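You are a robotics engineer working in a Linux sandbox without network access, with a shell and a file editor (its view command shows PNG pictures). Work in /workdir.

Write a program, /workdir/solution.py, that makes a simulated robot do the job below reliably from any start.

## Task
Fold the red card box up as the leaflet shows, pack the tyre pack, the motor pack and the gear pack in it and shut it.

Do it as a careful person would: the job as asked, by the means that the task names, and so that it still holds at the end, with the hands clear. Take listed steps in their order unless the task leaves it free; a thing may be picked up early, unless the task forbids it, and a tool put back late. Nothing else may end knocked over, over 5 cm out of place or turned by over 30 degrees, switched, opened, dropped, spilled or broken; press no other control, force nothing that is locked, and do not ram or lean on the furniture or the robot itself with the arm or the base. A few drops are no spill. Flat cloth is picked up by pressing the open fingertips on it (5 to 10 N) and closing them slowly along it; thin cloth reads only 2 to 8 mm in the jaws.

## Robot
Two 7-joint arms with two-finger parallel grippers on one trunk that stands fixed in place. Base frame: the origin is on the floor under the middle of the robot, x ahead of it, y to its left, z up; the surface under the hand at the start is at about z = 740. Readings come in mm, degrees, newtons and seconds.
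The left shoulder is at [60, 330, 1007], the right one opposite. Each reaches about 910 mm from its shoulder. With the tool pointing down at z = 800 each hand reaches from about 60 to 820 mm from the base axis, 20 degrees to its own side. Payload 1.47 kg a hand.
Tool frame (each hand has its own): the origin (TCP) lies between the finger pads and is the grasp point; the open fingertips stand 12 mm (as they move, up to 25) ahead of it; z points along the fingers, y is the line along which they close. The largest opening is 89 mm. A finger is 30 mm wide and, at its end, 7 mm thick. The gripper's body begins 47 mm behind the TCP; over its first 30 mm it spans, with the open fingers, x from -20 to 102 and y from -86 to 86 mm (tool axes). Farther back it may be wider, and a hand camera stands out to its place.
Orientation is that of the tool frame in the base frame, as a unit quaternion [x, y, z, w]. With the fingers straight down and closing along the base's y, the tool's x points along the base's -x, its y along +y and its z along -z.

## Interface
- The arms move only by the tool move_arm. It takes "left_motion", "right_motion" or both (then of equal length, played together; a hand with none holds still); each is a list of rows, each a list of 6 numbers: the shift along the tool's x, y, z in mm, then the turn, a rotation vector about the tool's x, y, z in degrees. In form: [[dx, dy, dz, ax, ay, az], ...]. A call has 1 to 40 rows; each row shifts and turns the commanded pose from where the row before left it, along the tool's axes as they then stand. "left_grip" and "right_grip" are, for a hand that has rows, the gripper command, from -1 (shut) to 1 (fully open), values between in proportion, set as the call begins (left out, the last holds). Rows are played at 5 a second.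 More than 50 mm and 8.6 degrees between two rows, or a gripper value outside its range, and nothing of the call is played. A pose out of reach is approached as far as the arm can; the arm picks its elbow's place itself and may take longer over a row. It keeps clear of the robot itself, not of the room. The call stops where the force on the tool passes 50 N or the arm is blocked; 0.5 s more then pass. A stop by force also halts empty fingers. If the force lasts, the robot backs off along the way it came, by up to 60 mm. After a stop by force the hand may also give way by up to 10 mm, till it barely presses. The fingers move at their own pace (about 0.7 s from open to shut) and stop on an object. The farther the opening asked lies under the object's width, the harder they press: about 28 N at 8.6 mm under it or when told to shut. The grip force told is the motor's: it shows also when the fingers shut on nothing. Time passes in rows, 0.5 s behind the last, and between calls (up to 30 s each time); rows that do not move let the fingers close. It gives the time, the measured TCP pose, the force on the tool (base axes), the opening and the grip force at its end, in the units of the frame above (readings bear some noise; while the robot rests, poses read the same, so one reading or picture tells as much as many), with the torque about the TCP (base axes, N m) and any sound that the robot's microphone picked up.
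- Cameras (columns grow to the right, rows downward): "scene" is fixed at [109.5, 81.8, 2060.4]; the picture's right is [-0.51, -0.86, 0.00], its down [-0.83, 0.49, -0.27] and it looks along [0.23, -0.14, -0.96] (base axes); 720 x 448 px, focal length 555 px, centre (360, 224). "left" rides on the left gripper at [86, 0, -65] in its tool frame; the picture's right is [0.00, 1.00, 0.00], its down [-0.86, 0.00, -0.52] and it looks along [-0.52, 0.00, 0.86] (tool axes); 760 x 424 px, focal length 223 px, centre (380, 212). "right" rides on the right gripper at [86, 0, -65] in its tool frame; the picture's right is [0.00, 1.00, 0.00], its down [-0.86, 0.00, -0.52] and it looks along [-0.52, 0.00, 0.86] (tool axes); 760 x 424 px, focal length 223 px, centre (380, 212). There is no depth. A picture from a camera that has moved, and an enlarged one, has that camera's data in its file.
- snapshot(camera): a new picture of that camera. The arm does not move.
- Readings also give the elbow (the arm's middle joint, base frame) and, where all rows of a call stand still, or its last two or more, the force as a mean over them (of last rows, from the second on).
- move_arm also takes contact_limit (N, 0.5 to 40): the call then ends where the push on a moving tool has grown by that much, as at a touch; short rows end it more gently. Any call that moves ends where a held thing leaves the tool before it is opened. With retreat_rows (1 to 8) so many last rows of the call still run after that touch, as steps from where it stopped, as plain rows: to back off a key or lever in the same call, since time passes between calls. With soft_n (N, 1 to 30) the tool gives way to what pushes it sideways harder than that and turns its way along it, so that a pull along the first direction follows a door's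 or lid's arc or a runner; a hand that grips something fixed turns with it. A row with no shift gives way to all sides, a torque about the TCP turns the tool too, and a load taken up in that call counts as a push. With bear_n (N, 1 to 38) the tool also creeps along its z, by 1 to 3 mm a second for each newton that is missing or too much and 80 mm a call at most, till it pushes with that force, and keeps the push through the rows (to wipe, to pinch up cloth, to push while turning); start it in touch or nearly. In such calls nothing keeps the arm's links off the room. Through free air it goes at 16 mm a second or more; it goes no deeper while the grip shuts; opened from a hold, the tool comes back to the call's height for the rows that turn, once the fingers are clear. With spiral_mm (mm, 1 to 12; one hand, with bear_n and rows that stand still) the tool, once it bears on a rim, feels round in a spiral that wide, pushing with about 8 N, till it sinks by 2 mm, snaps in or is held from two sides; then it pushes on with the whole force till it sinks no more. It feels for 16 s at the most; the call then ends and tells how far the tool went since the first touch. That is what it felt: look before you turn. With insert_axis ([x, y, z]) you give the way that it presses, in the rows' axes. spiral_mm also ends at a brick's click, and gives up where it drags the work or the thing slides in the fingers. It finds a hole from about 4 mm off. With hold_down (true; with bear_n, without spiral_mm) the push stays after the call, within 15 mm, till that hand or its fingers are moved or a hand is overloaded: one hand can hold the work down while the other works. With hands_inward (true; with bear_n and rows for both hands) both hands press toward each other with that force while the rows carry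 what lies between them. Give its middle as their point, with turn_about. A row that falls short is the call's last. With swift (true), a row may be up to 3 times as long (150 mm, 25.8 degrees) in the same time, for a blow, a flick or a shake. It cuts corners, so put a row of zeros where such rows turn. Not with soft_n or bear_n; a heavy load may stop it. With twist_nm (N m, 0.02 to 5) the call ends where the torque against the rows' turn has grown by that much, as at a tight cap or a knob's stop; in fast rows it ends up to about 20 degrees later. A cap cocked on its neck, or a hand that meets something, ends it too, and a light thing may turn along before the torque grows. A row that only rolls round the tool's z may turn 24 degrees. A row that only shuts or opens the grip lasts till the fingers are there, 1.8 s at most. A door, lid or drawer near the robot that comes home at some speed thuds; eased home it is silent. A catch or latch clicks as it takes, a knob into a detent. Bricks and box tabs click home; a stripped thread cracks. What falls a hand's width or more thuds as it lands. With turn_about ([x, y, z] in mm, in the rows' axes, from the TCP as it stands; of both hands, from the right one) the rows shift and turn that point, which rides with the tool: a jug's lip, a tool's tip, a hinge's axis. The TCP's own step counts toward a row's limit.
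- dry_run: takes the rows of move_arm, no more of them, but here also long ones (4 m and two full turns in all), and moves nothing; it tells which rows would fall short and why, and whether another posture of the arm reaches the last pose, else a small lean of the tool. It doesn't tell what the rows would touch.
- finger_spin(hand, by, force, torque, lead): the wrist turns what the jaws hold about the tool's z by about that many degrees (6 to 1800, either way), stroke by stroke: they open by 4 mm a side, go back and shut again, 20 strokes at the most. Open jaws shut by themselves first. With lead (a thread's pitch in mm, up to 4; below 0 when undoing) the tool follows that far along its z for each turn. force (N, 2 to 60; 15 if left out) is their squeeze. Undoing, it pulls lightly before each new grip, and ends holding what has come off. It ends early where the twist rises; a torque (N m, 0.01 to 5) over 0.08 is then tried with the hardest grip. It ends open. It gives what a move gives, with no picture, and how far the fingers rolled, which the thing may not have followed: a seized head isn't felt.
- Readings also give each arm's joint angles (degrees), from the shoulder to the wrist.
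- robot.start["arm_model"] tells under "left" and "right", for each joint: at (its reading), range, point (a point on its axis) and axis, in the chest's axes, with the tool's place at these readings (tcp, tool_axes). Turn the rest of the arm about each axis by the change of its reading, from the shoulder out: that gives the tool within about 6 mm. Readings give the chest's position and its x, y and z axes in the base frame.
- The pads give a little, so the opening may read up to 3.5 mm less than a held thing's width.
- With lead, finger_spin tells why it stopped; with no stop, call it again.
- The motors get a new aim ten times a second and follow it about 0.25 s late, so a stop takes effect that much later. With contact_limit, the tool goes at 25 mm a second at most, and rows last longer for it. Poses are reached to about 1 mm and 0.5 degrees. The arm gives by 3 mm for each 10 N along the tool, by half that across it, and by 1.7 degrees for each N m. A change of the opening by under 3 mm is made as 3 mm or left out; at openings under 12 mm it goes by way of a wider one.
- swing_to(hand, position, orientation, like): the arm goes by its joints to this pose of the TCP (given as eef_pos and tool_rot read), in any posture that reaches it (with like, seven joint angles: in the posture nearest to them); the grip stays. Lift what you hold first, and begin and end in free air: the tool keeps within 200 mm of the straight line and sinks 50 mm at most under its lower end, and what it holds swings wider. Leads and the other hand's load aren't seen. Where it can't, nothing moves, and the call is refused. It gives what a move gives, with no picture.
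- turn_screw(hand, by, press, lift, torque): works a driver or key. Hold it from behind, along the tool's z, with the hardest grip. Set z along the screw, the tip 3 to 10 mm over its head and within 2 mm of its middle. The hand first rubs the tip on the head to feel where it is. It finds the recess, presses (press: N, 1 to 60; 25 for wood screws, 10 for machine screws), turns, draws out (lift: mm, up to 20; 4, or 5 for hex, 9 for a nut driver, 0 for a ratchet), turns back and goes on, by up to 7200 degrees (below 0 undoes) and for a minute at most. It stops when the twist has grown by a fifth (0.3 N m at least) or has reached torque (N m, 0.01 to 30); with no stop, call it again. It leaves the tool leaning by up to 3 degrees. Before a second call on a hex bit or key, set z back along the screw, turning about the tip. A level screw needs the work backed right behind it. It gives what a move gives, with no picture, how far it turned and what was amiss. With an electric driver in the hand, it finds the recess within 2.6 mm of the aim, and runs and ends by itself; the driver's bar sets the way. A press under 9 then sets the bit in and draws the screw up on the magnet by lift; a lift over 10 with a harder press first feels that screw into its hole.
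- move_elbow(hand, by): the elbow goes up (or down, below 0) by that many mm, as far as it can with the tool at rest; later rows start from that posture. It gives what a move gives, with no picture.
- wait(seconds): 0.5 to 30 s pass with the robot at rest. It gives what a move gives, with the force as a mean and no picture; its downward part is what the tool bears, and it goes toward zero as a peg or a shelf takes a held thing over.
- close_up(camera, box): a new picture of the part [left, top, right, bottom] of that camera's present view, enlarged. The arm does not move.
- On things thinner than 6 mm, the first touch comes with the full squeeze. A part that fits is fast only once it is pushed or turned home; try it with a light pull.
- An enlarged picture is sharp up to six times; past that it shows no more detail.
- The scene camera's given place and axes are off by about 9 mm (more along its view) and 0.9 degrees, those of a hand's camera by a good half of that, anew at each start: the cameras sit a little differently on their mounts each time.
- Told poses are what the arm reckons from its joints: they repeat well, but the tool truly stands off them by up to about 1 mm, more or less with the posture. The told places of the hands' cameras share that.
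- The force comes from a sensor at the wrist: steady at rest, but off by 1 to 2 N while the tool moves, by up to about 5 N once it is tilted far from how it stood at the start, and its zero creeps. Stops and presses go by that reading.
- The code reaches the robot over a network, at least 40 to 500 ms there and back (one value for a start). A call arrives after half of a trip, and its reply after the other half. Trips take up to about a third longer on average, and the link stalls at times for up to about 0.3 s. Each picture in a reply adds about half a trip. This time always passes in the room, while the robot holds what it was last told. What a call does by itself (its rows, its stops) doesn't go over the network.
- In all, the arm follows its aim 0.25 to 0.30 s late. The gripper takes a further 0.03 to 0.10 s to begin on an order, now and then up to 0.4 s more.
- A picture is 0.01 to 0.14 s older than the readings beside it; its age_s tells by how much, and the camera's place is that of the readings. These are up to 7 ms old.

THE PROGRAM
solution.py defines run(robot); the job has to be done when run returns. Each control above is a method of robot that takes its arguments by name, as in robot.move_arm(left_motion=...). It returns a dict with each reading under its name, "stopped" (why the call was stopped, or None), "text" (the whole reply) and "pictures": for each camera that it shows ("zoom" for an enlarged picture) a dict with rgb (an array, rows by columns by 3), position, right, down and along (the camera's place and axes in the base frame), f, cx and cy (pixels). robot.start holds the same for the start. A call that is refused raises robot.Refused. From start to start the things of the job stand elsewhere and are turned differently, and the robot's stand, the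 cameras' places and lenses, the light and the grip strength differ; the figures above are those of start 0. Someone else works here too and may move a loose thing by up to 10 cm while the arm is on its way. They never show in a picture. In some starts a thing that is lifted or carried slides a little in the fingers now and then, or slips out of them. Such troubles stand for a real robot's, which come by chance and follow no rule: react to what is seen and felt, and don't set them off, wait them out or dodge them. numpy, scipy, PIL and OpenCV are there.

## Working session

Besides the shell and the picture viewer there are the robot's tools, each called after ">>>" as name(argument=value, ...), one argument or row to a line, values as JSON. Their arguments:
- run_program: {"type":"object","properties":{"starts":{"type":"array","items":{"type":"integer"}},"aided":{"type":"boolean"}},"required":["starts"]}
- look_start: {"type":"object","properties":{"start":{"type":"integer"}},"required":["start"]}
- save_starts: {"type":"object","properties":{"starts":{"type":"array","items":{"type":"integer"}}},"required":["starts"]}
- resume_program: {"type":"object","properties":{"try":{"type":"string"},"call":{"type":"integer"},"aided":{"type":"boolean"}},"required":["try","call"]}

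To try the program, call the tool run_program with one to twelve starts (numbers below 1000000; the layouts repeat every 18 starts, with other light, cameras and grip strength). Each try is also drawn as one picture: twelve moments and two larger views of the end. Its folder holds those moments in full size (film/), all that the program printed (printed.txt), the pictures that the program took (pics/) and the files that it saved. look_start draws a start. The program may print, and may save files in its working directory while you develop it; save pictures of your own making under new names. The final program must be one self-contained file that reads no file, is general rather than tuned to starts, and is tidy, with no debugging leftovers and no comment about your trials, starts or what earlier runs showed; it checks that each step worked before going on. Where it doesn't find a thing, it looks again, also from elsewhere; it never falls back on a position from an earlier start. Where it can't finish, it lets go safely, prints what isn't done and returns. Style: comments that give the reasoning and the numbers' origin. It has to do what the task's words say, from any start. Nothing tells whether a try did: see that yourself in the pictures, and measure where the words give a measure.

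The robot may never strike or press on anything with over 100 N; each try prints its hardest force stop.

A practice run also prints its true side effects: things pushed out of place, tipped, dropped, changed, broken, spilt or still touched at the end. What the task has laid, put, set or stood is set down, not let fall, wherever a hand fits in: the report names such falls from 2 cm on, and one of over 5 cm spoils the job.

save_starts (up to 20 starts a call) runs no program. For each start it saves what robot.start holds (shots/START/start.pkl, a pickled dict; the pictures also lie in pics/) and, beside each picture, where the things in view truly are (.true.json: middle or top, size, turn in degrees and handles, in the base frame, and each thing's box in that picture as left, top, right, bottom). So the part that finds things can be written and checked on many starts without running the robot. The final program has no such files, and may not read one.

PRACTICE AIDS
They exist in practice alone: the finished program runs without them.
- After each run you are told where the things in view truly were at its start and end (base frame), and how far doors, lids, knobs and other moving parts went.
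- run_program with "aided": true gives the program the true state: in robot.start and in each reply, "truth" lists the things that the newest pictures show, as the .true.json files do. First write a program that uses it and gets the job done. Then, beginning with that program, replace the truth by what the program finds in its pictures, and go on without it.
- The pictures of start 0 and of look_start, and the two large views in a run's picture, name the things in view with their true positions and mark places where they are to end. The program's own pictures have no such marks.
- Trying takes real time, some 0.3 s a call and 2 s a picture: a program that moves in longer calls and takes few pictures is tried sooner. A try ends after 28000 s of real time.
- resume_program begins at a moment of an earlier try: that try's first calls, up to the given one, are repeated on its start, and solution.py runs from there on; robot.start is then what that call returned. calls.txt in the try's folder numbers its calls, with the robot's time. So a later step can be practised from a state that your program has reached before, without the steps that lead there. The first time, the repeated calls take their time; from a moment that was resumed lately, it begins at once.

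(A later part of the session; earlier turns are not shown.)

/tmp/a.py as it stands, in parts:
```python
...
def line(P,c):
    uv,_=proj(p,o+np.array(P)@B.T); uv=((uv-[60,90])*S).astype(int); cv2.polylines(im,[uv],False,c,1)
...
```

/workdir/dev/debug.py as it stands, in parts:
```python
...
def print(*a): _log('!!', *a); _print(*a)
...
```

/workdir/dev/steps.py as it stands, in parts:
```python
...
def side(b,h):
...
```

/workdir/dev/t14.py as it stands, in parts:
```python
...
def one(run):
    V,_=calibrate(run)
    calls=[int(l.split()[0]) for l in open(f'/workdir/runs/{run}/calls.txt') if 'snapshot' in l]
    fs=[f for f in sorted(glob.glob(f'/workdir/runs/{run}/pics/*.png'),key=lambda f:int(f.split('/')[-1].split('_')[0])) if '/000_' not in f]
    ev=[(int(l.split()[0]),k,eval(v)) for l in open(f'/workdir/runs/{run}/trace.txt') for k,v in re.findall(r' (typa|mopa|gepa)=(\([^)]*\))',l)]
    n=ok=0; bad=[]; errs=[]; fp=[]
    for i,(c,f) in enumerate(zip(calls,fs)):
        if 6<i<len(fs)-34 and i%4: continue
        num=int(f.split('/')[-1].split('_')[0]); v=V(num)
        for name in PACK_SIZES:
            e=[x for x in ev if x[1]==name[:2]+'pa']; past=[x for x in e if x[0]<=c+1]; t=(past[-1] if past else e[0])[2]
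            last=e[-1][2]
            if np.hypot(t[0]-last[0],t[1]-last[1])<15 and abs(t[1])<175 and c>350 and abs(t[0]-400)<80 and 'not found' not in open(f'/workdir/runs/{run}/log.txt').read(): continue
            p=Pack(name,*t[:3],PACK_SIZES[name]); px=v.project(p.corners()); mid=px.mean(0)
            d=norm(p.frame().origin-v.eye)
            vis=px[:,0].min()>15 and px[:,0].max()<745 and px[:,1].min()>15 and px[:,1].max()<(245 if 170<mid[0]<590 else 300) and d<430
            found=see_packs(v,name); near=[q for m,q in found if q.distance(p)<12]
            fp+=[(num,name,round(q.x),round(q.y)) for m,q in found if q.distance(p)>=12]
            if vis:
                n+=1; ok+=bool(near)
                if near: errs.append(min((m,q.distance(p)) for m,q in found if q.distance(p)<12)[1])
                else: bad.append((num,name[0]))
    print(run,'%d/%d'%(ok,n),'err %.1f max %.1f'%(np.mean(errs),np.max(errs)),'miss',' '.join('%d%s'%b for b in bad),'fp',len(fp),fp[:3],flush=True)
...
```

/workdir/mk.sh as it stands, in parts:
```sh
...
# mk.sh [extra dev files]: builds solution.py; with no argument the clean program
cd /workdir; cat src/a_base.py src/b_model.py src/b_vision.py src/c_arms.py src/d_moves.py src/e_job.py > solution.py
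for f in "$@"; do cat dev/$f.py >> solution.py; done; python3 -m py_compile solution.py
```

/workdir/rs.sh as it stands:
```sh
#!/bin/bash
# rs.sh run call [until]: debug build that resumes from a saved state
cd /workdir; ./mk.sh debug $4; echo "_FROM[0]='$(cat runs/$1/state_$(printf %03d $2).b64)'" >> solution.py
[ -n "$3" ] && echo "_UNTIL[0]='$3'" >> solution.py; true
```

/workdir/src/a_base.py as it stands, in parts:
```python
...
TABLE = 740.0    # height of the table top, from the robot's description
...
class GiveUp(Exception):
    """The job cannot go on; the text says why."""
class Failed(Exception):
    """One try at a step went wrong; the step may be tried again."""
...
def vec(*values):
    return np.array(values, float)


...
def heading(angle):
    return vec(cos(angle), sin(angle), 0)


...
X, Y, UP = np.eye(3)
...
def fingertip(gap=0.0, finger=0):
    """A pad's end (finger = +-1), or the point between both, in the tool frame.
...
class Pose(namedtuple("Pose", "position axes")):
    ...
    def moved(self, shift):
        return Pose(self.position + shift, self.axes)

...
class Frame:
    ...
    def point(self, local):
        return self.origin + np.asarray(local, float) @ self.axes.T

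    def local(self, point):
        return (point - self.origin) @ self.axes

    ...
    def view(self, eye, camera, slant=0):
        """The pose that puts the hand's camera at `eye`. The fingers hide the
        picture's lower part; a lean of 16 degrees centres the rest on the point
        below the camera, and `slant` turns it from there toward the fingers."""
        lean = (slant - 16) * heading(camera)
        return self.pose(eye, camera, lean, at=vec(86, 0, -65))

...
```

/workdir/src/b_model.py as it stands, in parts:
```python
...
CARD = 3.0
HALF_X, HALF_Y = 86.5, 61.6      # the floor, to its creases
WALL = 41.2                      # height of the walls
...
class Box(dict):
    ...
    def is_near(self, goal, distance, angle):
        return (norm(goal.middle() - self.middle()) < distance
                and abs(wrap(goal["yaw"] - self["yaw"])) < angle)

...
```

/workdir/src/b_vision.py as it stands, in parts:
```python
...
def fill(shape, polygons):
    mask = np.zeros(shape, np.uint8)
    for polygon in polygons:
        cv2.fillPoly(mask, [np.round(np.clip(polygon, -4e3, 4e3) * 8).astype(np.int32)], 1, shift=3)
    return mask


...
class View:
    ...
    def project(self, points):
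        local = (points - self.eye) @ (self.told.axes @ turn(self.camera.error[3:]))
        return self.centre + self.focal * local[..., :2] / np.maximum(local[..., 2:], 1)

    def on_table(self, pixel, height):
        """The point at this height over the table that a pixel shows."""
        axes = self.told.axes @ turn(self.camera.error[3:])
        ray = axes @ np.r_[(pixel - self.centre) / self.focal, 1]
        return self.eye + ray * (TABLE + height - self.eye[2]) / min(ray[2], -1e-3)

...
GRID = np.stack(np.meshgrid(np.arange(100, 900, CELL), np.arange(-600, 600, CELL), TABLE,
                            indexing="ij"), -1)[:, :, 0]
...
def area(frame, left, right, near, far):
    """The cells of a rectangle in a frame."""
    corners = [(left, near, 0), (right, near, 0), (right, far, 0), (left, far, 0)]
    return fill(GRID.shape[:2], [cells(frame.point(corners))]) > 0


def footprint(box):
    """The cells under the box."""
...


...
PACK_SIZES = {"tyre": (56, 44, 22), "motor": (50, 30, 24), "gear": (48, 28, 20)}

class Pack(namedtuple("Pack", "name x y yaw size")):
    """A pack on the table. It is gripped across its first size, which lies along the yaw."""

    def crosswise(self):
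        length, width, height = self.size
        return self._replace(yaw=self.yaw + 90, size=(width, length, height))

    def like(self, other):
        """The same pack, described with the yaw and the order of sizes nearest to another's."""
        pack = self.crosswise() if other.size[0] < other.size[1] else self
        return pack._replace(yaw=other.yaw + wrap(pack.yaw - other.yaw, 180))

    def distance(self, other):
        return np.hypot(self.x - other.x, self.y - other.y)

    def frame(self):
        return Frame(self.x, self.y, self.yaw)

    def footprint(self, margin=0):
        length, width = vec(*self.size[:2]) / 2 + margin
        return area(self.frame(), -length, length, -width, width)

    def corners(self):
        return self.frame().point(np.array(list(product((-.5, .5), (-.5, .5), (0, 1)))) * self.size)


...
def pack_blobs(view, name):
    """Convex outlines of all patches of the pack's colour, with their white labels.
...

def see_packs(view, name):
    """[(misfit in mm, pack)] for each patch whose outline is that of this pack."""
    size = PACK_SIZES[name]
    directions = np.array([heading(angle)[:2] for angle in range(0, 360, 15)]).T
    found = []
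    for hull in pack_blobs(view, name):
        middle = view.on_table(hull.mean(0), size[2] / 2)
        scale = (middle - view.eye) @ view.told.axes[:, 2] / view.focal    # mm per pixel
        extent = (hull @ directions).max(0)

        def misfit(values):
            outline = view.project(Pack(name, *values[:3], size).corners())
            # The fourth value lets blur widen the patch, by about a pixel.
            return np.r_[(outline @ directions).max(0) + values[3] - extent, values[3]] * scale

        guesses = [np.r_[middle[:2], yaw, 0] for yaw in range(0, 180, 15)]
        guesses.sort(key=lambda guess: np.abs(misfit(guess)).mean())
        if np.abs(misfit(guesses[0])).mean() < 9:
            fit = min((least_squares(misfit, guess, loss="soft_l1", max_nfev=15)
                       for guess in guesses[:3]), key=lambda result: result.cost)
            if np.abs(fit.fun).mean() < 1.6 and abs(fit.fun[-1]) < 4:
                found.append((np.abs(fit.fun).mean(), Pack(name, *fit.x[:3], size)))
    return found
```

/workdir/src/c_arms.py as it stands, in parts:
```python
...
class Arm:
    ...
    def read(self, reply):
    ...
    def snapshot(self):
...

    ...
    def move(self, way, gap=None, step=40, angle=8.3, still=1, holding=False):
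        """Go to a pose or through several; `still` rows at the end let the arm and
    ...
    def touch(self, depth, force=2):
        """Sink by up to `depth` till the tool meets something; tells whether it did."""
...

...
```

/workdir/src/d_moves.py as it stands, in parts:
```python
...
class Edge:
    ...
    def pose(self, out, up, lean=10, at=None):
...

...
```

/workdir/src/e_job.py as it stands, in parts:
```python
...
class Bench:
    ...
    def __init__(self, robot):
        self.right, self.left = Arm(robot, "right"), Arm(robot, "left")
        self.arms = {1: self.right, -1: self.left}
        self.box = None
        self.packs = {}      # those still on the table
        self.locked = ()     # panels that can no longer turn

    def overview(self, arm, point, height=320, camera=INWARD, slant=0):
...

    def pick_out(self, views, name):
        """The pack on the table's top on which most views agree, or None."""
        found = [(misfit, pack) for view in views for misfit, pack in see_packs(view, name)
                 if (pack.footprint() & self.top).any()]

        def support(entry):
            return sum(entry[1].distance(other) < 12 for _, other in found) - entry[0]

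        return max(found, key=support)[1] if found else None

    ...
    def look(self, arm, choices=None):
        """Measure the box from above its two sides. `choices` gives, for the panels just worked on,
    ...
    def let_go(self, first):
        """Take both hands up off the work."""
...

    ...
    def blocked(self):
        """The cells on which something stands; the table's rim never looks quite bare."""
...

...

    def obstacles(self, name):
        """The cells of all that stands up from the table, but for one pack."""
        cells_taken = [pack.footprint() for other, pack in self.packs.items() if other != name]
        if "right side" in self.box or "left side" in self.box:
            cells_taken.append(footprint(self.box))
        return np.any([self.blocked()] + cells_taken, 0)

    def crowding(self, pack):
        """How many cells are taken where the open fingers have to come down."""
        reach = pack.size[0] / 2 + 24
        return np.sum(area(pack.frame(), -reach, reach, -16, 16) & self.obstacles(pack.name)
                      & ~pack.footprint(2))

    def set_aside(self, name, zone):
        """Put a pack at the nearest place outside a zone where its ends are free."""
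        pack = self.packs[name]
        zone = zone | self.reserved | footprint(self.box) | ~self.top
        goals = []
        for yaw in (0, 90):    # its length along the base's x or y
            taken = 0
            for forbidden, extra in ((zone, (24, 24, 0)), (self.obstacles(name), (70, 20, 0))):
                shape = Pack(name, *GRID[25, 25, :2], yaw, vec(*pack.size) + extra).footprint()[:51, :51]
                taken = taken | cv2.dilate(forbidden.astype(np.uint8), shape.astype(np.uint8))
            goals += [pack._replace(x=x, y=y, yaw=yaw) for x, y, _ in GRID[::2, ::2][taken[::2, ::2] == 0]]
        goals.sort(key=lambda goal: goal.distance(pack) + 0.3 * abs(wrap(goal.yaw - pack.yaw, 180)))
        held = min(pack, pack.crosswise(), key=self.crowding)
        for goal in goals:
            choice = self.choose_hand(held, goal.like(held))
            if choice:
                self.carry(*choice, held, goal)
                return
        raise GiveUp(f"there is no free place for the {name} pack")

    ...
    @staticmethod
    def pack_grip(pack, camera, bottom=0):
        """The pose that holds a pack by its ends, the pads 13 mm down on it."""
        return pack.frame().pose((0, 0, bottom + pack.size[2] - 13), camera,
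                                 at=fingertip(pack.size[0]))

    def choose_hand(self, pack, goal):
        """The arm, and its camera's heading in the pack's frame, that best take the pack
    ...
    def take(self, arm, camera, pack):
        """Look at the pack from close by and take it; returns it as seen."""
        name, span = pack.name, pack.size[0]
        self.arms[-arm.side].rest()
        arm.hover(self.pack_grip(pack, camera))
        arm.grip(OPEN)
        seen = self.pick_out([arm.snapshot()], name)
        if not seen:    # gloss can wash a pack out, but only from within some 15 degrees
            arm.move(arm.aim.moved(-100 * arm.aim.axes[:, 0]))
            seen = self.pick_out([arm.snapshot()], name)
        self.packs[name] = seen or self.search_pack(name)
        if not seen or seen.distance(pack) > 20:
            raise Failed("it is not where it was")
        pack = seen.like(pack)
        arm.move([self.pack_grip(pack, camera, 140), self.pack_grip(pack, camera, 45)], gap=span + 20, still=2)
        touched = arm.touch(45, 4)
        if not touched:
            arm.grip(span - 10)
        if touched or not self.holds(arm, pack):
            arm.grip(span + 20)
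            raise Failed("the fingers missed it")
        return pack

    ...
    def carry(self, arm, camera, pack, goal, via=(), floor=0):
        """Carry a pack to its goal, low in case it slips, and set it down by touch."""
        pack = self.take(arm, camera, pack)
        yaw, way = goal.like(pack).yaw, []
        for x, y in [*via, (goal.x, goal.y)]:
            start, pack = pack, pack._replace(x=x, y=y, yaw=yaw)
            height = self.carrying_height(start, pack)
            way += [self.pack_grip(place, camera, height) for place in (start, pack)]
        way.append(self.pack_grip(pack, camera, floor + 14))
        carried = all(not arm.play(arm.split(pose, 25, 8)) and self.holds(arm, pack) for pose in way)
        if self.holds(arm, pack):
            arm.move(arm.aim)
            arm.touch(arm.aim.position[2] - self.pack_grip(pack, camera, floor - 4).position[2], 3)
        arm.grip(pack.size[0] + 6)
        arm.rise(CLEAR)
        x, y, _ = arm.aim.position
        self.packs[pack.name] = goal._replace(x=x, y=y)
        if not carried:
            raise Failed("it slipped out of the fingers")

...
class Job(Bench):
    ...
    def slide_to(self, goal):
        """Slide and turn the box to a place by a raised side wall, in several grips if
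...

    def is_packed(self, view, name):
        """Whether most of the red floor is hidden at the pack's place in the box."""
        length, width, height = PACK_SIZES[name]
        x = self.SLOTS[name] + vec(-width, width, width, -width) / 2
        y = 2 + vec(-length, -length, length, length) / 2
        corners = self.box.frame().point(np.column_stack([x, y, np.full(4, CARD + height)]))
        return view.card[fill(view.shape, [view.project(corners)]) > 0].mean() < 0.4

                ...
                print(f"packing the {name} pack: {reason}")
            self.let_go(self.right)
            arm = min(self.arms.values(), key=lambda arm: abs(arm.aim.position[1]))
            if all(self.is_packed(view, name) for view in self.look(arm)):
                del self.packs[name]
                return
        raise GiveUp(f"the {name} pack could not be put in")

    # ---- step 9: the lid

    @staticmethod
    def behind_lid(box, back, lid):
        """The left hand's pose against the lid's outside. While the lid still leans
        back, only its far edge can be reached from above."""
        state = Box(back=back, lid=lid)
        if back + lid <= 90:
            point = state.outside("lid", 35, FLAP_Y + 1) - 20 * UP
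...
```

```bash
cd /workdir; python3 - <<'EOF'
p='src/b_vision.py'; s=open(p).read()
s=s.replace('''class Pack(namedtuple("Pack", "name x y yaw size")):
    """A pack on the table. It is gripped across its first size, which lies along the yaw."""
''','''class Pack(namedtuple("Pack", "name x y yaw size aside", defaults=[0])):
    """A pack as it lies. It is gripped across its first size, which lies along the yaw,
    and by `aside` off its middle line."""

    def is_too_tall(self):
        return self.size[2] > WALL - 2 * CARD
''')
a=s.index("def see_packs")
s=s[:a]+'''def see_packs(view, name):
    """[(misfit in mm, pack)] for each patch whose outline is about that of this pack,
    lying flat or, as after a fall, on its side."""
    length, width, height = PACK_SIZES[name]
    directions = np.array([heading(angle)[:2] for angle in range(0, 360, 15)]).T
    found = []
    for hull in pack_blobs(view, name):
        middle = view.on_table(hull.mean(0), height / 2)
        scale = (middle - view.eye) @ view.told.axes[:, 2] / view.focal    # mm per pixel
        extent = (hull @ directions).max(0)

        def misfit(values):
            outline = view.project(Pack(name, *values[:3], size).corners())
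            # The fourth value lets blur widen the patch, by about a pixel.
            return np.r_[(outline @ directions).max(0) + values[3] - extent, values[3]] * scale

        for size, doubt in (((length, width, height), 0), ((length, height, width), 0.5)):
            guesses = [np.r_[middle[:2], yaw, 0] for yaw in range(0, 180, 15)]
            guesses.sort(key=lambda guess: np.abs(misfit(guess)).mean())
            if np.abs(misfit(guesses[0])).mean() < 9:
                fit = min((least_squares(misfit, guess, loss="soft_l1", max_nfev=15)
                           for guess in guesses[:3]), key=lambda result: result.cost)
                if abs(fit.fun[-1]) < 4:
                    found.append((np.abs(fit.fun).mean() + doubt, Pack(name, *fit.x[:3], size)))
    return found


'''
open(p,'w').write(s)

p='src/e_job.py'; s=open(p).read()
s=s.replace('''    def pick_out(self, views, name):
        """The pack on the table's top on which most views agree, or None."""
        found = [(misfit, pack) for view in views for misfit, pack in see_packs(view, name)
                 if (pack.footprint() & self.top).any()]
''','''    def pick_out(self, views, name, limit=1.6):
        """The pack on the table's top on which most views agree, or None. A pack in
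        plain view fits its outline to about 1 mm."""
        found = [(misfit, pack) for view in views for misfit, pack in see_packs(view, name)
                 if misfit < limit and (pack.footprint() & self.top).any()]
''')
s=s.replace('''        self.packs = {}      # those still on the table
''','''        self.packs = {}      # those still on the table
        self.packed = []
''')
a=s.index("    def obstacles(self, name):"); b=s.index("        goals.sort(key")
s=s[:a]+'''    def obstacles(self, name):
        """The cells of all that stands up from the table, but for one pack."""
        taken = [pack.footprint() for pack in (*self.packs.values(), *self.packed) if pack.name != name]
        if "right side" in self.box or "left side" in self.box:
            taken.append(footprint(self.box) & ~area(self.box.frame(), -80, 80, -49, 53))
        return np.any([self.blocked()] + taken, 0)

    def crowding(self, pack):
        """How many cells are taken where the open fingers have to come down."""
        reach = pack.size[0] / 2 + 24
        fingers = area(pack.frame(), -reach, reach, pack.aside - 16, pack.aside + 16)
        return np.sum(fingers & self.obstacles(pack.name) & ~pack.footprint(2))

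    def with_room(self, pack):
        """The pack, to be held off its middle if that keeps the fingers off a wall."""
        return min((pack._replace(aside=aside) for aside in (0, 5, -5, 10, -10)),
                   key=lambda held: self.crowding(held) + abs(held.aside) / 3)

    def set_aside(self, name, zone):
        """Lay a pack flat at the nearest place outside a zone where its ends are free."""
        pack, size = self.packs[name], PACK_SIZES[name]
        zone = zone | self.reserved | footprint(self.box) | ~self.top
        goals = []
        for yaw in (0, 90):    # its length along the base's x or y
            taken = 0
            for forbidden, extra in ((zone, (24, 24, 0)), (self.obstacles(name), (70, 20, 0))):
                shape = Pack(name, *GRID[25, 25, :2], yaw, vec(*size) + extra).footprint()[:51, :51]
                taken = taken | cv2.dilate(forbidden.astype(np.uint8), shape.astype(np.uint8))
            goals += [Pack(name, x, y, yaw, size) for x, y, _ in GRID[::2, ::2][taken[::2, ::2] == 0]]
'''+s[b:]
s=s.replace('''        held = min(pack, pack.crosswise(), key=self.crowding)
''','''        held = pack.crosswise() if self.ends_are_blocked(pack) else pack
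''')
s=s.replace('''    def set_aside(self, name, zone):''','''    def ends_are_blocked(self, pack):
        return self.crowding(self.with_room(pack)) > self.crowding(self.with_room(pack.crosswise())) + 3

    def set_aside(self, name, zone):''')
s=s.replace('''    def pack_grip(pack, camera, bottom=0):
        """The pose that holds a pack by its ends, the pads 13 mm down on it."""
        return pack.frame().pose((0, 0, bottom + pack.size[2] - 13), camera,
                                 at=fingertip(pack.size[0]))
''','''    def pack_grip(pack, camera, bottom=0, lean=0):
        """The pose that holds a pack by its ends, the pads 13 mm down on it."""
        return pack.frame().pose((0, pack.aside, bottom + pack.size[2] - 13), camera,
                                 -lean * heading(camera), fingertip(pack.size[0]))
''')
s=s.replace('''        seen = self.pick_out([arm.snapshot()], name)
        if not seen:    # gloss can wash a pack out, but only from within some 15 degrees
            arm.move(arm.aim.moved(-100 * arm.aim.axes[:, 0]))
            seen = self.pick_out([arm.snapshot()], name)
''','''        views = [arm.snapshot()]
        seen = self.pick_out(views, name)
        if not seen:    # gloss can wash a pack out, but only from within some 15 degrees
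            arm.move(arm.aim.moved(-100 * arm.aim.axes[:, 0]))
            views.append(arm.snapshot())
            # One that leans on a wall fits neither of its shapes well.
            seen = self.pick_out(views, name) or self.pick_out(views, name, 3)
''').replace("        pack = seen.like(pack)\n","        pack = self.with_room(seen.like(pack))\n")
s=s.replace('''        way.append(self.pack_grip(pack, camera, floor + 14))
''','''        # One on its side tips over from 27 degrees on, and then sinks by 13 mm.
        lean = 40 if pack.is_too_tall() and pack.size[0] > pack.size[1] else 0
        way.append(self.pack_grip(pack, camera, floor + 14, lean))
''').replace('''            arm.touch(arm.aim.position[2] - self.pack_grip(pack, camera, floor - 4).position[2], 3)
''','''            arm.touch(arm.aim.position[2] - self.pack_grip(pack, camera, floor - 4, lean).position[2], 3)
''').replace('''        x, y, _ = arm.aim.position
        self.packs''','''        x, y, _ = arm.aim.position + 20 * arm.aim.axes[:, 2]
        self.packs''')
a=s.index("    def is_packed(self"); b=s.index("    # ---- step 9")
s=s[:a]+'''    def slot(self, name):
        """The pack as it is to lie in the box."""
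        x, y, _ = self.box.frame().point((self.SLOTS[name], 2, 0))
        return Pack(name, x, y, self.box["yaw"] + 90, PACK_SIZES[name])

    def is_packed(self, view, name):
        """Whether most of the red floor is hidden at the pack's place in the box."""
        top = self.slot(name).corners()[[1, 3, 7, 5]] + CARD * UP
        return view.card[fill(view.shape, [view.project(top)]) > 0].mean() < 0.4

    def put_in(self, name):
        """One try at carrying a pack to its place in the box."""
        if not self.box.is_near(self.last_spot, 25, 8):
            self.slide_to(self.last_spot)
        pack, goal, frame = self.packs[name], self.slot(name), self.box.frame()
        choice = self.choose_hand(pack, goal.like(pack))
        if not choice or pack.is_too_tall() or self.ends_are_blocked(pack):
            self.set_aside(name, pack.footprint())
            raise Failed("it had to be laid out first")
        across, along, _ = frame.local(vec(pack.x, pack.y, TABLE))
        # In from the side, far enough out for the hand's camera to pass the raised lid.
        via = frame.point([(np.sign(across) * x, 2, 0) for x in (np.clip(abs(across), 200, 215), 145)])
        beside = abs(across) < 150 and abs(along) < HALF_Y
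        self.carry(*choice, pack, goal, () if beside else via[:, :2], CARD)

    def pack(self, name):
        for _ in range(8):
            try:
                self.put_in(name)
            except Failed as reason:
                print(f"packing the {name} pack: {reason}")
            self.let_go(self.right)
            views = self.look(min(self.arms.values(), key=lambda arm: abs(arm.aim.position[1])))
            if all(self.is_packed(view, name) for view in views) and not self.packs[name].is_too_tall():
                del self.packs[name]
                self.packed.append(self.slot(name))
                return
        raise GiveUp(f"the {name} pack could not be put in")

'''+s[b:]
open(p,'w').write(s)
EOF
sed -i 's/found=see_packs(v,name);/found=[(m,q) for m,q in see_packs(v,name) if m<1.6]; side+=bool(found and min(found)[1].size!=p.size and vis);/; s/n=ok=0;/n=ok=side=0;/; s/,.miss.,/,"side",side,"miss",/' dev/t14.py; cd dev; time python3 t14.py 046 045_start32 045_start33; cd ..; ./rs.sh 046_start11 389 "shut the lid" sab3
```

```text
046_start11 15/16 err 2.5 max 4.4 side 0 miss 426t fp 0 []
046_start10 15/15 err 1.5 max 3.4 side 0 miss  fp 0 []
046_start13 21/23 err 1.8 max 3.2 side 0 miss 370m 370g fp 0 []
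046_start16 18/18 err 1.6 max 4.8 side 0 miss  fp 0 []
046_start17 23/23 err 1.2 max 2.6 side 0 miss  fp 0 []
046_start30 18/19 err 2.0 max 3.8 side 0 miss 446t fp 1 [(446, 'tyre', 300, -216)]
046_start51 14/15 err 2.1 max 5.6 side 0 miss 22t fp 1 [(22, 'tyre', 468, -51)]
046_start40 11/11 err 1.5 max 2.2 side 0 miss  fp 0 []
045_start32 17/17 err 2.1 max 3.5 side 0 miss  fp 0 []
045_start33 22/30 err 2.4 max 5.3 side 0 miss 395t 522t 544m 544g 546t 549t 551m 551g fp 1 [(363, 'motor', 810, -409)]
real	0m39.424s
user	1m13.693s
sys	0m0.969s
```

>>> resume_program(
  try="046_start11",
  call=389,
  aided=true,
)

```text
start 11: the program ran to its end; ended at 890 s after 60 calls; force stops 0; side effects: none; picture: runs/053_start11/film.png
truly, at the start (base frame, mm): red card box middle [460.0, 82.0, 741.0], turned -90.0 degrees; tyre pack middle [387.0, -100.0, 751.0], turned 141.0 degrees; red card box inside top [462.0, 82.0, 743.0], turned -90.0 degrees; motor pack middle [476.0, 269.0, 752.0], turned -117.0 degrees; gear pack middle [412.0, 325.0, 750.0], turned 105.0 degrees; red card box right front ear middle [376.0, -24.0, 741.0], turned to -0.0 degrees (shut 90.0, open 0.0); red card box right side middle [460.0, -25.0, 741.0], turned to 0.0 degrees (shut 90.0, open 0.0); red card box left front ear middle [377.0, 190.0, 741.0], turned to -0.0 degrees (shut 90.0, open 0.0); red card box left side middle [461.0, 189.0, 741.0], turned to 0.0 degrees (shut 90.0, open 0.0); red card box front wall middle [378.0, 83.0, 741.0], turned to -0.0 degrees (shut 90.0, open 0.0); red card box wall top middle [354.0, 83.0, 741.0], turned to -0.0 degrees (shut 90.0, open 0.0); red card box inner wall middle [331.0, 83.0, 741.0], turned to 0.0 degrees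 (shut 90.0, open 0.0); red card box right back ear middle [541.0, -25.0, 741.0], turned to 0.0 degrees (shut 90.0, open 0.0); red card box left back ear middle [542.0, 189.0, 741.0], turned to 0.0 degrees (shut 90.0, open 0.0); red card box back wall middle [543.0, 82.0, 741.0], turned to -0.0 degrees (shut 90.0, open 0.0); red card box right lid wing middle [622.0, -16.0, 741.0], turned to 0.0 degrees (shut 90.0, open 0.0)
truly, at the end (base frame, mm): motor pack middle [476.0, 269.0, 752.0], turned -117.0 degrees; gear pack middle [412.0, 325.0, 750.0], turned 105.0 degrees; scrap tray middle [520.0, 450.0, 751.0], turned -93.0 degrees; red thumb nut middle [540.0, 587.0, 791.0], turned -90.0 degrees; red card box left side middle [393.0, 87.0, 762.0], turned to 88.5 degrees (shut 90.0, open 0.0); red card box left lid wing middle [522.0, 79.0, 817.0], turned to 96.2 degrees (shut 90.0, open 0.0); drive gear middle [540.0, 628.0, 764.0], turned -84.0 degrees; gearbox cover middle [540.0, 655.0, 767.0], turned -90.0 degrees
truly, parts that move: red card box right front ear turns from 90 (shut) to 0 (open) degrees: -0 at the start, -0 to -0 on the way, -0 at the end; red card box right side turns from 90 (shut) to 0 (open) degrees: 0 at the start, 0 to 90.6 on the way, 90.6 at the end; red card box left front ear turns from 90 (shut) to 0 (open) degrees: -0 at the start, -0 to -0 on the way, -0 at the end; red card box left side turns from 90 (shut) to 0 (open) degrees: 0 at the start, 0 to 88.5 on the way, 88.5 at the end; red card box front wall turns from 90 (shut) to 0 (open) degrees: -0 at the start, -0 to 89.3 on the way, 89.3 at the end; red card box wall top turns from 90 (shut) to 0 (open) degrees: -0 at the start, -0 to 81.8 on the way, 81.8 at the end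; red card box inner wall turns from 90 (shut) to 0 (open) degrees: 0 at the start, 0 to 97.1 on the way, 97.1 at the end; red card box right back ear turns from 90 (shut) to 0 (open) degrees: 0 at the start, 0 to 86.2 on the way, 86.2 at the end
packing the tyre pack: sabotage drop
packing the tyre pack: it had to be laid out first
^^^^^^^^^^^^^^^^^^^^^^^^^^^^^^^^^^^^^^^^^^^^^^^^^
_pickle.PicklingError: Can't pickle <class '<run_path>.Pack'>: import of module '<run_path>' failed
```

```bash
cd /workdir; cat runs/053_start11/log.txt | grep -v "  look" | cut -c1-110; grep -a -o "^[0-9]* \|\(typa\|mopa\|gepa\)=([^)]*)" runs/053_start11/trace.txt | tr '\n' ' ' | sed -E 's/([0-9]+  )+([0-9]+) /\2/g' | cut -c1-2500
```

```text
[389] == put the tyre pack in
[395]   took tyre right gap 55.4 [ 388.5 -209.3  178.3] err [-0.5 -1.3  0.3]
[401] !! packing the tyre pack: sabotage drop
[413]   took tyre right gap 55.4 [ 393.6 -100.1    0.3] err [-0.4  1.9  0.3]
[420]   put tyre [ 396. -208.    0.] true ([397.0, -200.0, 751.0], 180.0, 0)
[420] !! packing the tyre pack: it had to be laid out first
[432]   took tyre right gap 55.4 [ 395.6 -198.3    0.8] err [-0.4  1.7 -0.2]
[443]   put tyre [394.3 -42.1 360.1] true ([395.0, -44.0, 754.0], -180.0, 0)
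[449] Traceback (most recent call last):
  File "solution.py", line 1765, in run
    try: _run(spy)
         ~~~~^^^^^
  File "solution.py", line 1657, in run
    steps[0][1]()
    ~~~~~~~~~~~^^
  File "solution.py", line 1759, in <lambda>
    yield name, lambda name=name, f=f: (_dump(job, name), _log('==', name), f())
                                        ~~~~~^^^^^^^^^^^
  File "solution.py", line 1745, in _dump
    open('state_%03d.b64' % _N[0], 'w').write(_b64.b64encode(_z.compress(_pk_.dumps((name, _N[0], d, {n: tuple
                                                                         ~~~~~~~~~~^^^^^^^^^^^^^^^^^^^^^^^^^^^
_pickle.PicklingError: Can't pickle <class '<run_path>.Pack'>: import of module '<run_path>' failed

[449] end t=890 FINAL inne=97 fron=89 lid=-0 back=40 flap=49
390  typa=(388, -208, 179, 0) mopa=(476, 269, -117, 0) gepa=(412, 325, 105, 0) 395 typa=(389, -208, 178, 0) 396  typa=(388, -208, 178, 0) 397  typa=(395, -210, -180, 0) 398  typa=(394, -145, -180, 0) 399  typa=(394, -92, -180, 0) 400  typa=(394, -102, 180, 90) 415 typa=(396, -209, 179, 90) 416  typa=(397, -217, 180, 50) 418 typa=(396, -217, 180, 50) 419  typa=(397, -200, 180, 0) 432 typa=(396, -200, -179, 0) 433  typa=(395, -200, -179, 0) 434  typa=(395, -204, -180, 0) 436 typa=(395, -147, -180, 0) 438 typa=(395, -44, -180, 0) 449 
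```

```bash
cd /workdir; ls; cat mk.sh; cat dev/debug.py; wc -l src/*
```

```text
__pycache__
dev
mk.sh
mont.py
p.sh
pics
q.sh
rs.sh
runs
shots
solution.py
src
start0
sum.sh
vis.py
#!/bin/bash
# mk.sh [extra dev files]: builds solution.py; with no argument the clean program
cd /workdir; cat src/a_base.py src/b_model.py src/b_vision.py src/c_arms.py src/d_moves.py src/e_job.py > solution.py
for f in "$@"; do cat dev/$f.py >> solution.py; done; python3 -m py_compile solution.py


# ======================= development only
import time as _time, sys as _sys, traceback as _tb
np.set_printoptions(precision=1, suppress=True, linewidth=200)
_T = {}; _N = [0]; _run = run
_NAMES = {'front wall':'front','wall top':'top','inner wall':'inner','back wall':'back','lid flap':'flap','left lid wing':'left wing','right lid wing':'right wing'}
def _short(n): return ''.join(w[0].upper() if w in ('left','right') else w[:2] if ' ' in n else w[:4] for w in n.split())
class _Spy:
    def __init__(s, r): s._r = r; s.start = r.start; s.Refused = r.Refused; s._note(r.start)
    def _note(s, r):
        for t in r.get('truth') or []:
            n = t['name'].replace('red card box ', ''); _T[_NAMES.get(n, n)] = t; t['call'] = _N[0]
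        if r.get('heard'): _log('    heard', r['heard'])
        if r.get('stopped') and 'as was asked' not in r['stopped']: _log('    stop', r['stopped'][:90])
        s.t = r.get('time', getattr(s, 't', 0))
    def __getattr__(s, k):
        def f(**kw):
            if _N[0] >= _STOP[0]: raise KeyError('stop')
            _N[0] += 1; r = getattr(s._r, k)(**kw); s._note(r); _trace(k, kw, r); return r
        return f
_LOG = []; _TR = []; _LAST = {}
def _trace(k, kw, r):
    if 'left_eef_pos' not in r: return
    o = '%d %s %s' % (_N[0], k[:5], kw.get('hand', ''.join(h[0] for h in ('left', 'right') if h + '_motion' in kw))[:1])
    for h in ('left', 'right'):
        p, f = vec(*r[h + '_eef_pos']) - TABLE * UP, vec(*r[h + '_ft_force'])
        if h + '_motion' in kw or kw.get('hand') == h or norm(f) > 4: o += ' %s%s F%s g%.1f' % (h[0].upper(), p, f, r[h + '_finger_gap'])
    for n, t in _T.items():
        v = round(t['now']) if 'now' in t else (round(t['centre'][0]), round(t['centre'][1]), round(t['yaw']), round(t.get('tilt', 0))) if 'pack' in n or n == 'red card box' else None
        if v is not None and _LAST.get(n, 0) != v: o += ' %s=%s' % (_short(n), v); _LAST[n] = v
    _TR.append(o.replace('[ ', '[').replace('  ', ' ').replace('  ', ' ') + (' STOP' if r.get('stopped') else ''))
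def _log(*a):
    _LOG.append('[%d] ' % _N[0] + ' '.join(str(x) for x in a))
def _cmp(box, full=True):
    o = '%.0f %.0f %.0f' % (box['x'], box['y'], box['yaw']); t = _T.get('red card box')
    if t:
        c = Frame(*t['centre'][:2], t['yaw']).point((0, HALF_Y * (cos(t['tilt']) - 1), 0))
        o += ' err %s' % vec(box['x'] - c[0], box['y'] - c[1], wrap(box['yaw'] - t['yaw']))
    if full:
        for n in PANELS:
            tv = t['tilt'] if n == 'floor' and t else _T.get(n, {}).get('now')
            if tv is not None and n == 'back': tv -= t['tilt']
            if n in box or (tv and abs(tv) > 3): o += ' %s=%.0f' % (_short(n), box[n]) + ('' if tv is None or abs(tv - box[n]) < 2.5 else '(%.0f)' % tv)
    return o
def _wrap(cls, name, after=None, before=None):
    f = getattr(cls, name) if cls else globals()[name]
    def g(*a, **k):
        if before: before(*a, **k)
        r = f(*a, **k)
        if after: after(r, *a, **k)
        return r
    if cls: setattr(cls, name, g)
    else: globals()[name] = g
_Q = [0]
_wrap(None, 'fit_box', lambda r, *a, **k: _Q.__setitem__(0, r[1]) or (r[1] < .62 and _log('    poor fit %.2f' % r[1], _cmp(r[0], False))))
_wrap(Bench, 'look', lambda r, s, *a: _log('  look q%.2f' % _Q[0], _cmp(s.box)))
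_wrap(Bench, 'recheck', lambda r, s, *a: _log('  recheck q%.2f' % _Q[0], _cmp(s.box, False)))
_wrap(Bench, 'attempt', before=lambda s, n, *a, **k: None)
_wrap(Bench, 'survey', lambda r, s: _log('survey', _cmp(s.box), [(n, round(p.x), round(p.y)) for n, p in s.packs.items()]))
_wrap(Bench, 'choose_spot', lambda r, *a: _log('spot', dict(r)))
def _pk(r, s, arm, cam, pack):
    name = pack.name
    t = _T.get(name + ' pack'); _log('  took', name, arm.hand, 'gap', arm.gap, vec(r.x, r.y, r.yaw), 'err', t and vec(r.x - t['centre'][0], r.y - t['centre'][1], wrap(r.yaw - t['yaw'], 180)))
_wrap(Bench, 'take', _pk)
def _cr(r, s, arm, cam, pack, goal, *a):
    name = pack.name
    t = _T.get(name + ' pack'); _log('  put', name, vec(goal.x, goal.y, goal.yaw), 'true', t and (t['centre'], t['yaw'], t['tilt']))
_wrap(Bench, 'carry', _cr)
_wrap(Arm, 'press', lambda r, s, *a: _log('  press', s.hand, s.force, 'z', round(s.pose.position[2] - TABLE, 1)))
_print = print
def print(*a): _log('!!', *a); _print(*a)
_STOP = [10 ** 6]; _FROM = [None]; _UNTIL = [None]
import pickle as _pk_, base64 as _b64, zlib as _z
def _dump(job, name):
    d = {k: v for k, v in job.__dict__.items() if k not in ('right', 'left', 'arms', 'packs', 'robot')}
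    d = {k: ('Box', dict(v)) if isinstance(v, Box) else v for k, v in d.items()}
    arms = {a.hand: dict(chain={k: tuple(v) if k == 'tool' else v for k, v in a.chain.__dict__.items()}, cam=a.camera.__dict__, aim=tuple(a.aim)) for a in job.arms.values()}
    open('state_%03d.b64' % _N[0], 'w').write(_b64.b64encode(_z.compress(_pk_.dumps((name, _N[0], d, {n: tuple(p) for n, p in job.packs.items()}, arms)))).decode())
_steps = Job.steps
def _steps2(job):
    skip = None
    if _FROM[0]:
        skip, _N[0], d, packs, arms = _pk_.loads(_z.decompress(_b64.b64decode(_FROM[0])))
        job.__dict__.update({k: Box(v[1]) if isinstance(v, tuple) and v[:1] == ('Box',) else v for k, v in d.items()})
        job.packs = {n: Pack(*p) for n, p in packs.items()}
        for a in job.arms.values():
            t = arms[a.hand]; a.chain.__dict__.update(t['chain']); a.chain.tool = Pose(*a.chain.tool); a.camera.__dict__.update(t['cam']); a.aim = Pose(*t['aim'])
    for name, f in _steps(job):
        if name == _UNTIL[0]: return
        if skip and name != skip: continue
        skip = None
        yield name, lambda name=name, f=f: (_dump(job, name), _log('==', name), f())
Job.steps = _steps2
_chain = Chain.__init__
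Chain.__init__ = lambda s, st, h: None if _FROM[0] else _chain(s, st, h)
def run(robot):
    spy = _Spy(robot)
    try: _run(spy)
    except Exception: _log(_tb.format_exc()); _print(_tb.format_exc()[-150:])
    _log('end t=%.0f' % spy.t, 'FINAL', ' '.join('%s=%.0f' % (_short(n), t['now']) for n, t in _T.items() if 'now' in t and n in ('lid', 'back', 'flap', 'front', 'inner'))); open('trace.txt', 'w').write('\n'.join(_TR) + '\n'); open('log.txt', 'w').write('\n'.join(_LOG) + '\n')
  122 src/a_base.py
  116 src/b_model.py
  332 src/b_vision.py
  208 src/c_arms.py
  155 src/d_moves.py
  733 src/e_job.py
 1666 total
```

```bash
cd /workdir; cat src/a_base.py src/b_model.py
```

```text
"""Fold the red card box as its leaflet shows, pack the three packs and shut it.

Units are mm, degrees and newtons. The box frame has its origin on the table under
the middle of the box's floor, x toward its right side and y toward its lid.

Folded card springs back to about 0.5 of the angle it was bent to, and to 0.6 of it
when it is held there for ten seconds. So each panel is bent well past its place
and held, while the other hand pins the blank to the table. The hand cameras find
the box before every step and check the step afterwards.
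"""
from collections import namedtuple
from itertools import cycle, product

import cv2
import numpy as np
from numpy.linalg import norm
from scipy.optimize import least_squares
from scipy.spatial.transform import Rotation

TABLE = 740.0    # height of the table top, from the robot's description
OPEN = 88.8      # the jaws' largest opening, as it reads
CLEAR = 190      # TCP height that passes over the half-open lid (140 mm)
SET_TIME = 10    # seconds for which a bent crease is held


class GiveUp(Exception):
    """The job cannot go on; the text says why."""


class Failed(Exception):
    """One try at a step went wrong; the step may be tried again."""


# ------------------------------------------------------------------ geometry

def vec(*values):
    return np.array(values, float)


def sin(angle):
    return np.sin(np.radians(angle))


def cos(angle):
    return np.cos(np.radians(angle))


def wrap(angle, period=360):
    return (angle + period / 2) % period - period / 2


def heading(angle):
    return vec(cos(angle), sin(angle), 0)


def turn(rotation_vector):
    return cv2.Rodrigues(np.radians(np.asarray(rotation_vector, float)))[0]


def rotation_vector(matrix):
    return Rotation.from_matrix(matrix).as_rotvec(degrees=True)


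X, Y, UP = np.eye(3)

# Where a hand's camera points, as a heading in the frame of the side worked on.
OUTWARD, BACK, INWARD, FRONT = 0, 90, 180, 270


def fingertip(gap=0.0, finger=0):
    """A pad's end (finger = +-1), or the point between both, in the tool frame.

    The fingers swing on 55 mm links, so their tips stand from 12 mm (open) to
    25 mm (nearly shut) ahead of the TCP.
    """
    return vec(0, finger * gap / 2, np.sqrt(55 ** 2 - (gap / 2 - 9) ** 2) - 29.8)


class Pose(namedtuple("Pose", "position axes")):
    """A tool pose in the base frame."""

    def moved(self, shift):
        return Pose(self.position + shift, self.axes)

    def drawn_back(self, distance):
        return self.moved(-distance * self.axes[:, 2])


class Frame:
    """Axes on the table. With side = -1 they are mirrored in x, so that one
    description of a move serves the right and the left half of the box."""

    def __init__(self, x, y, yaw, side=1):
        self.origin = vec(x, y, TABLE)
        self.mirror = vec(1, side, 1)
        self.axes = turn(yaw * UP) * vec(side, 1, 1)

    def point(self, local):
        return self.origin + np.asarray(local, float) @ self.axes.T

    def local(self, point):
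        return (point - self.origin) @ self.axes

    def pose(self, point, camera, lean=(0, 0), at=fingertip()):
        """The pose that puts the tool's point `at` on `point`, fingers down, with
        the camera toward a heading and the wrist leaning by (x, y) degrees."""
        upright = np.column_stack([heading(camera), heading(camera - 90), -UP])
        axes = self.axes @ turn((-lean[1], lean[0], 0)) @ upright * self.mirror
        return Pose(self.point(point) - axes @ (at * self.mirror), axes)

    def view(self, eye, camera, slant=0):
        """The pose that puts the hand's camera at `eye`. The fingers hide the
        picture's lower part; a lean of 16 degrees centres the rest on the point
        below the camera, and `slant` turns it from there toward the fingers."""
        lean = (slant - 16) * heading(camera)
        return self.pose(eye, camera, lean, at=vec(86, 0, -65))

    def touched(self, pose, at):
        """Where the tool's point `at` is in this frame."""
        return self.local(pose.position + pose.axes @ (at * self.mirror))


# ------------------------------------------------------------------- the box

# Measured on pictures of the flat blank; the creases lie in the card's mid-plane.
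CARD = 3.0
HALF_X, HALF_Y = 86.5, 61.6      # the floor, to its creases
WALL = 41.2                      # height of the walls
EAR_Y, WING_X = 58.3, 82.3       # creases of the ears and of the lid's wings
LID_Y, FLAP_Y = 102.8, 215.6     # creases of the lid and of its flap
TABS = 2                         # on the inner front wall; each clicks into its slot
SIDE_NAME = {1: "right", -1: "left"}


class Panel:
    """A piece of the blank: its outline when flat, and the crease that joins it
    to its parent, given as a point on it and the direction away from the parent."""

    def __init__(self, parent, crease, away, outline):
        self.parent, self.crease, self.axis = parent, crease, np.cross(away, UP)
        self.outline = np.array([(x, y, 0) for x, y in outline], float)
        points, tangents = [], []
        for start, end in zip(self.outline, np.roll(self.outline, -1, 0)):
            count = int(norm(end - start) / 4)
            points += [start + (end - start) * (k + 1) / (count + 1) for k in range(count)]
            tangents += [(end - start) / norm(end - start)] * count
        self.rim, self.tangents = np.array(points), np.array(tangents)
        area = cv2.contourArea(self.outline[:, :2].astype(np.float32), oriented=True)
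        self.outward = np.cross(self.tangents, UP) * np.sign(area)


def make_panels():
    def whole(half):
        return half + [(-x, y) for x, y in reversed(half)]

    panels = {
        "floor": Panel(None, HALF_Y * Y, -Y, whole([(HALF_X, -HALF_Y), (HALF_X, HALF_Y)])),
        "front": Panel("floor", -HALF_Y * Y, -Y, whole([(86, -HALF_Y), (88, -68), (88, -102.8)])),
        "top": Panel("front", -102.8 * Y, -Y, whole([(83.5, -102.8), (83.3, -109.2)])),
        "inner": Panel("top", -109.2 * Y, -Y, whole([
            (83.3, -109.2), (80.7, -148.2), (67, -148.2), (65, -151), (31, -151), (29, -148.2)])),
        "back": Panel("floor", HALF_Y * Y, Y, whole([(HALF_X, HALF_Y), (HALF_X, LID_Y)])),
        "lid": Panel("back", LID_Y * Y, Y, whole([(WING_X, LID_Y), (WING_X, FLAP_Y)])),
        "flap": Panel("lid", FLAP_Y * Y, Y, whole([(77, FLAP_Y), (65.5, 248.2)])),
    }
    halves = (
        ("side", "floor", HALF_X * X, X,
         [(HALF_X, -EAR_Y), (127.4, -EAR_Y), (127.4, EAR_Y), (HALF_X, EAR_Y)]),
        ("front ear", "{} side", -EAR_Y * Y, -Y,
         [(90, -EAR_Y), (90, -111), (115.5, -111), (125.4, -91), (125.4, -EAR_Y)]),
        ("back ear", "{} side", EAR_Y * Y, Y,
         [(90, EAR_Y), (90, 106.4), (115.5, 106.4), (125.4, 86.5), (125.4, EAR_Y)]),
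        ("wing", "lid", WING_X * X, X,
         [(WING_X, 108.5), (88, 110.5), (93.5, 114), (100.3, 120.5), (107.5, 131.3), (114.8, 146),
          (114.8, 196), (WING_X, 209)]),
    )
    for (side, word), (name, parent, crease, away, outline) in product(SIDE_NAME.items(), halves):
        mirror = vec(side, 1, 1)
        panels[f"{word} {name}"] = Panel(parent.format(word), crease * mirror, away * mirror,
                                         [(side * x, y) for x, y in outline])
    return panels


PANELS = make_panels()


class Box(dict):
    """The box's state: "x", "y", "yaw" and each panel's fold angle. The angle of
    "floor" is its tilt about the back crease; the back wall's counts from the table."""

    def __missing__(self, name):
        return 0.0

    def changed(self, changes):
        return Box({**self, **changes})

    def frame(self, side=1):
        return Frame(self["x"], self["y"], self["yaw"], side)

    def toward(self, goal, part, floor):
        """The box that part of the way to another place, its floor at a tilt."""
        return self.changed({"x": self["x"] + part * (goal["x"] - self["x"]),
                             "y": self["y"] + part * (goal["y"] - self["y"]),
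                             "yaw": self["yaw"] + part * wrap(goal["yaw"] - self["yaw"]), "floor": floor})

    def is_near(self, goal, distance, angle):
        return (norm(goal.middle() - self.middle()) < distance
                and abs(wrap(goal["yaw"] - self["yaw"])) < angle)

    def placements(self):
        """For each panel, the rotation and shift from the flat blank to the base frame."""
        frame = self.frame()
        placed = {None: (frame.axes, frame.origin + CARD / 2 * UP)}
        for name, panel in PANELS.items():
            rotation, shift = placed[None if name == "back" else panel.parent]
            folded = rotation @ turn(panel.axis * self[name])
            placed[name] = folded, shift + (rotation - folded) @ panel.crease
        del placed[None]
        return placed

    def outside(self, name, x, y):
        """The box-frame point on a panel's outer face that is at (x, y) when flat."""
        rotation, shift = self.placements()[name]
        return self.frame().local(rotation @ vec(x, y, -CARD / 2) + shift)

    def middle(self):
        """The middle of the flat blank, on the table."""
        return self.frame().point((0, 48, 0))

    def faces(self, eye):
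        """Like placements, for the side of the card that is turned toward the eye."""
        faces = {}
        for name, (rotation, shift) in self.placements().items():
            normal = rotation[:, 2]
            faces[name] = rotation, shift + normal * np.sign(normal @ (eye - shift)) * CARD / 2
        return faces
```

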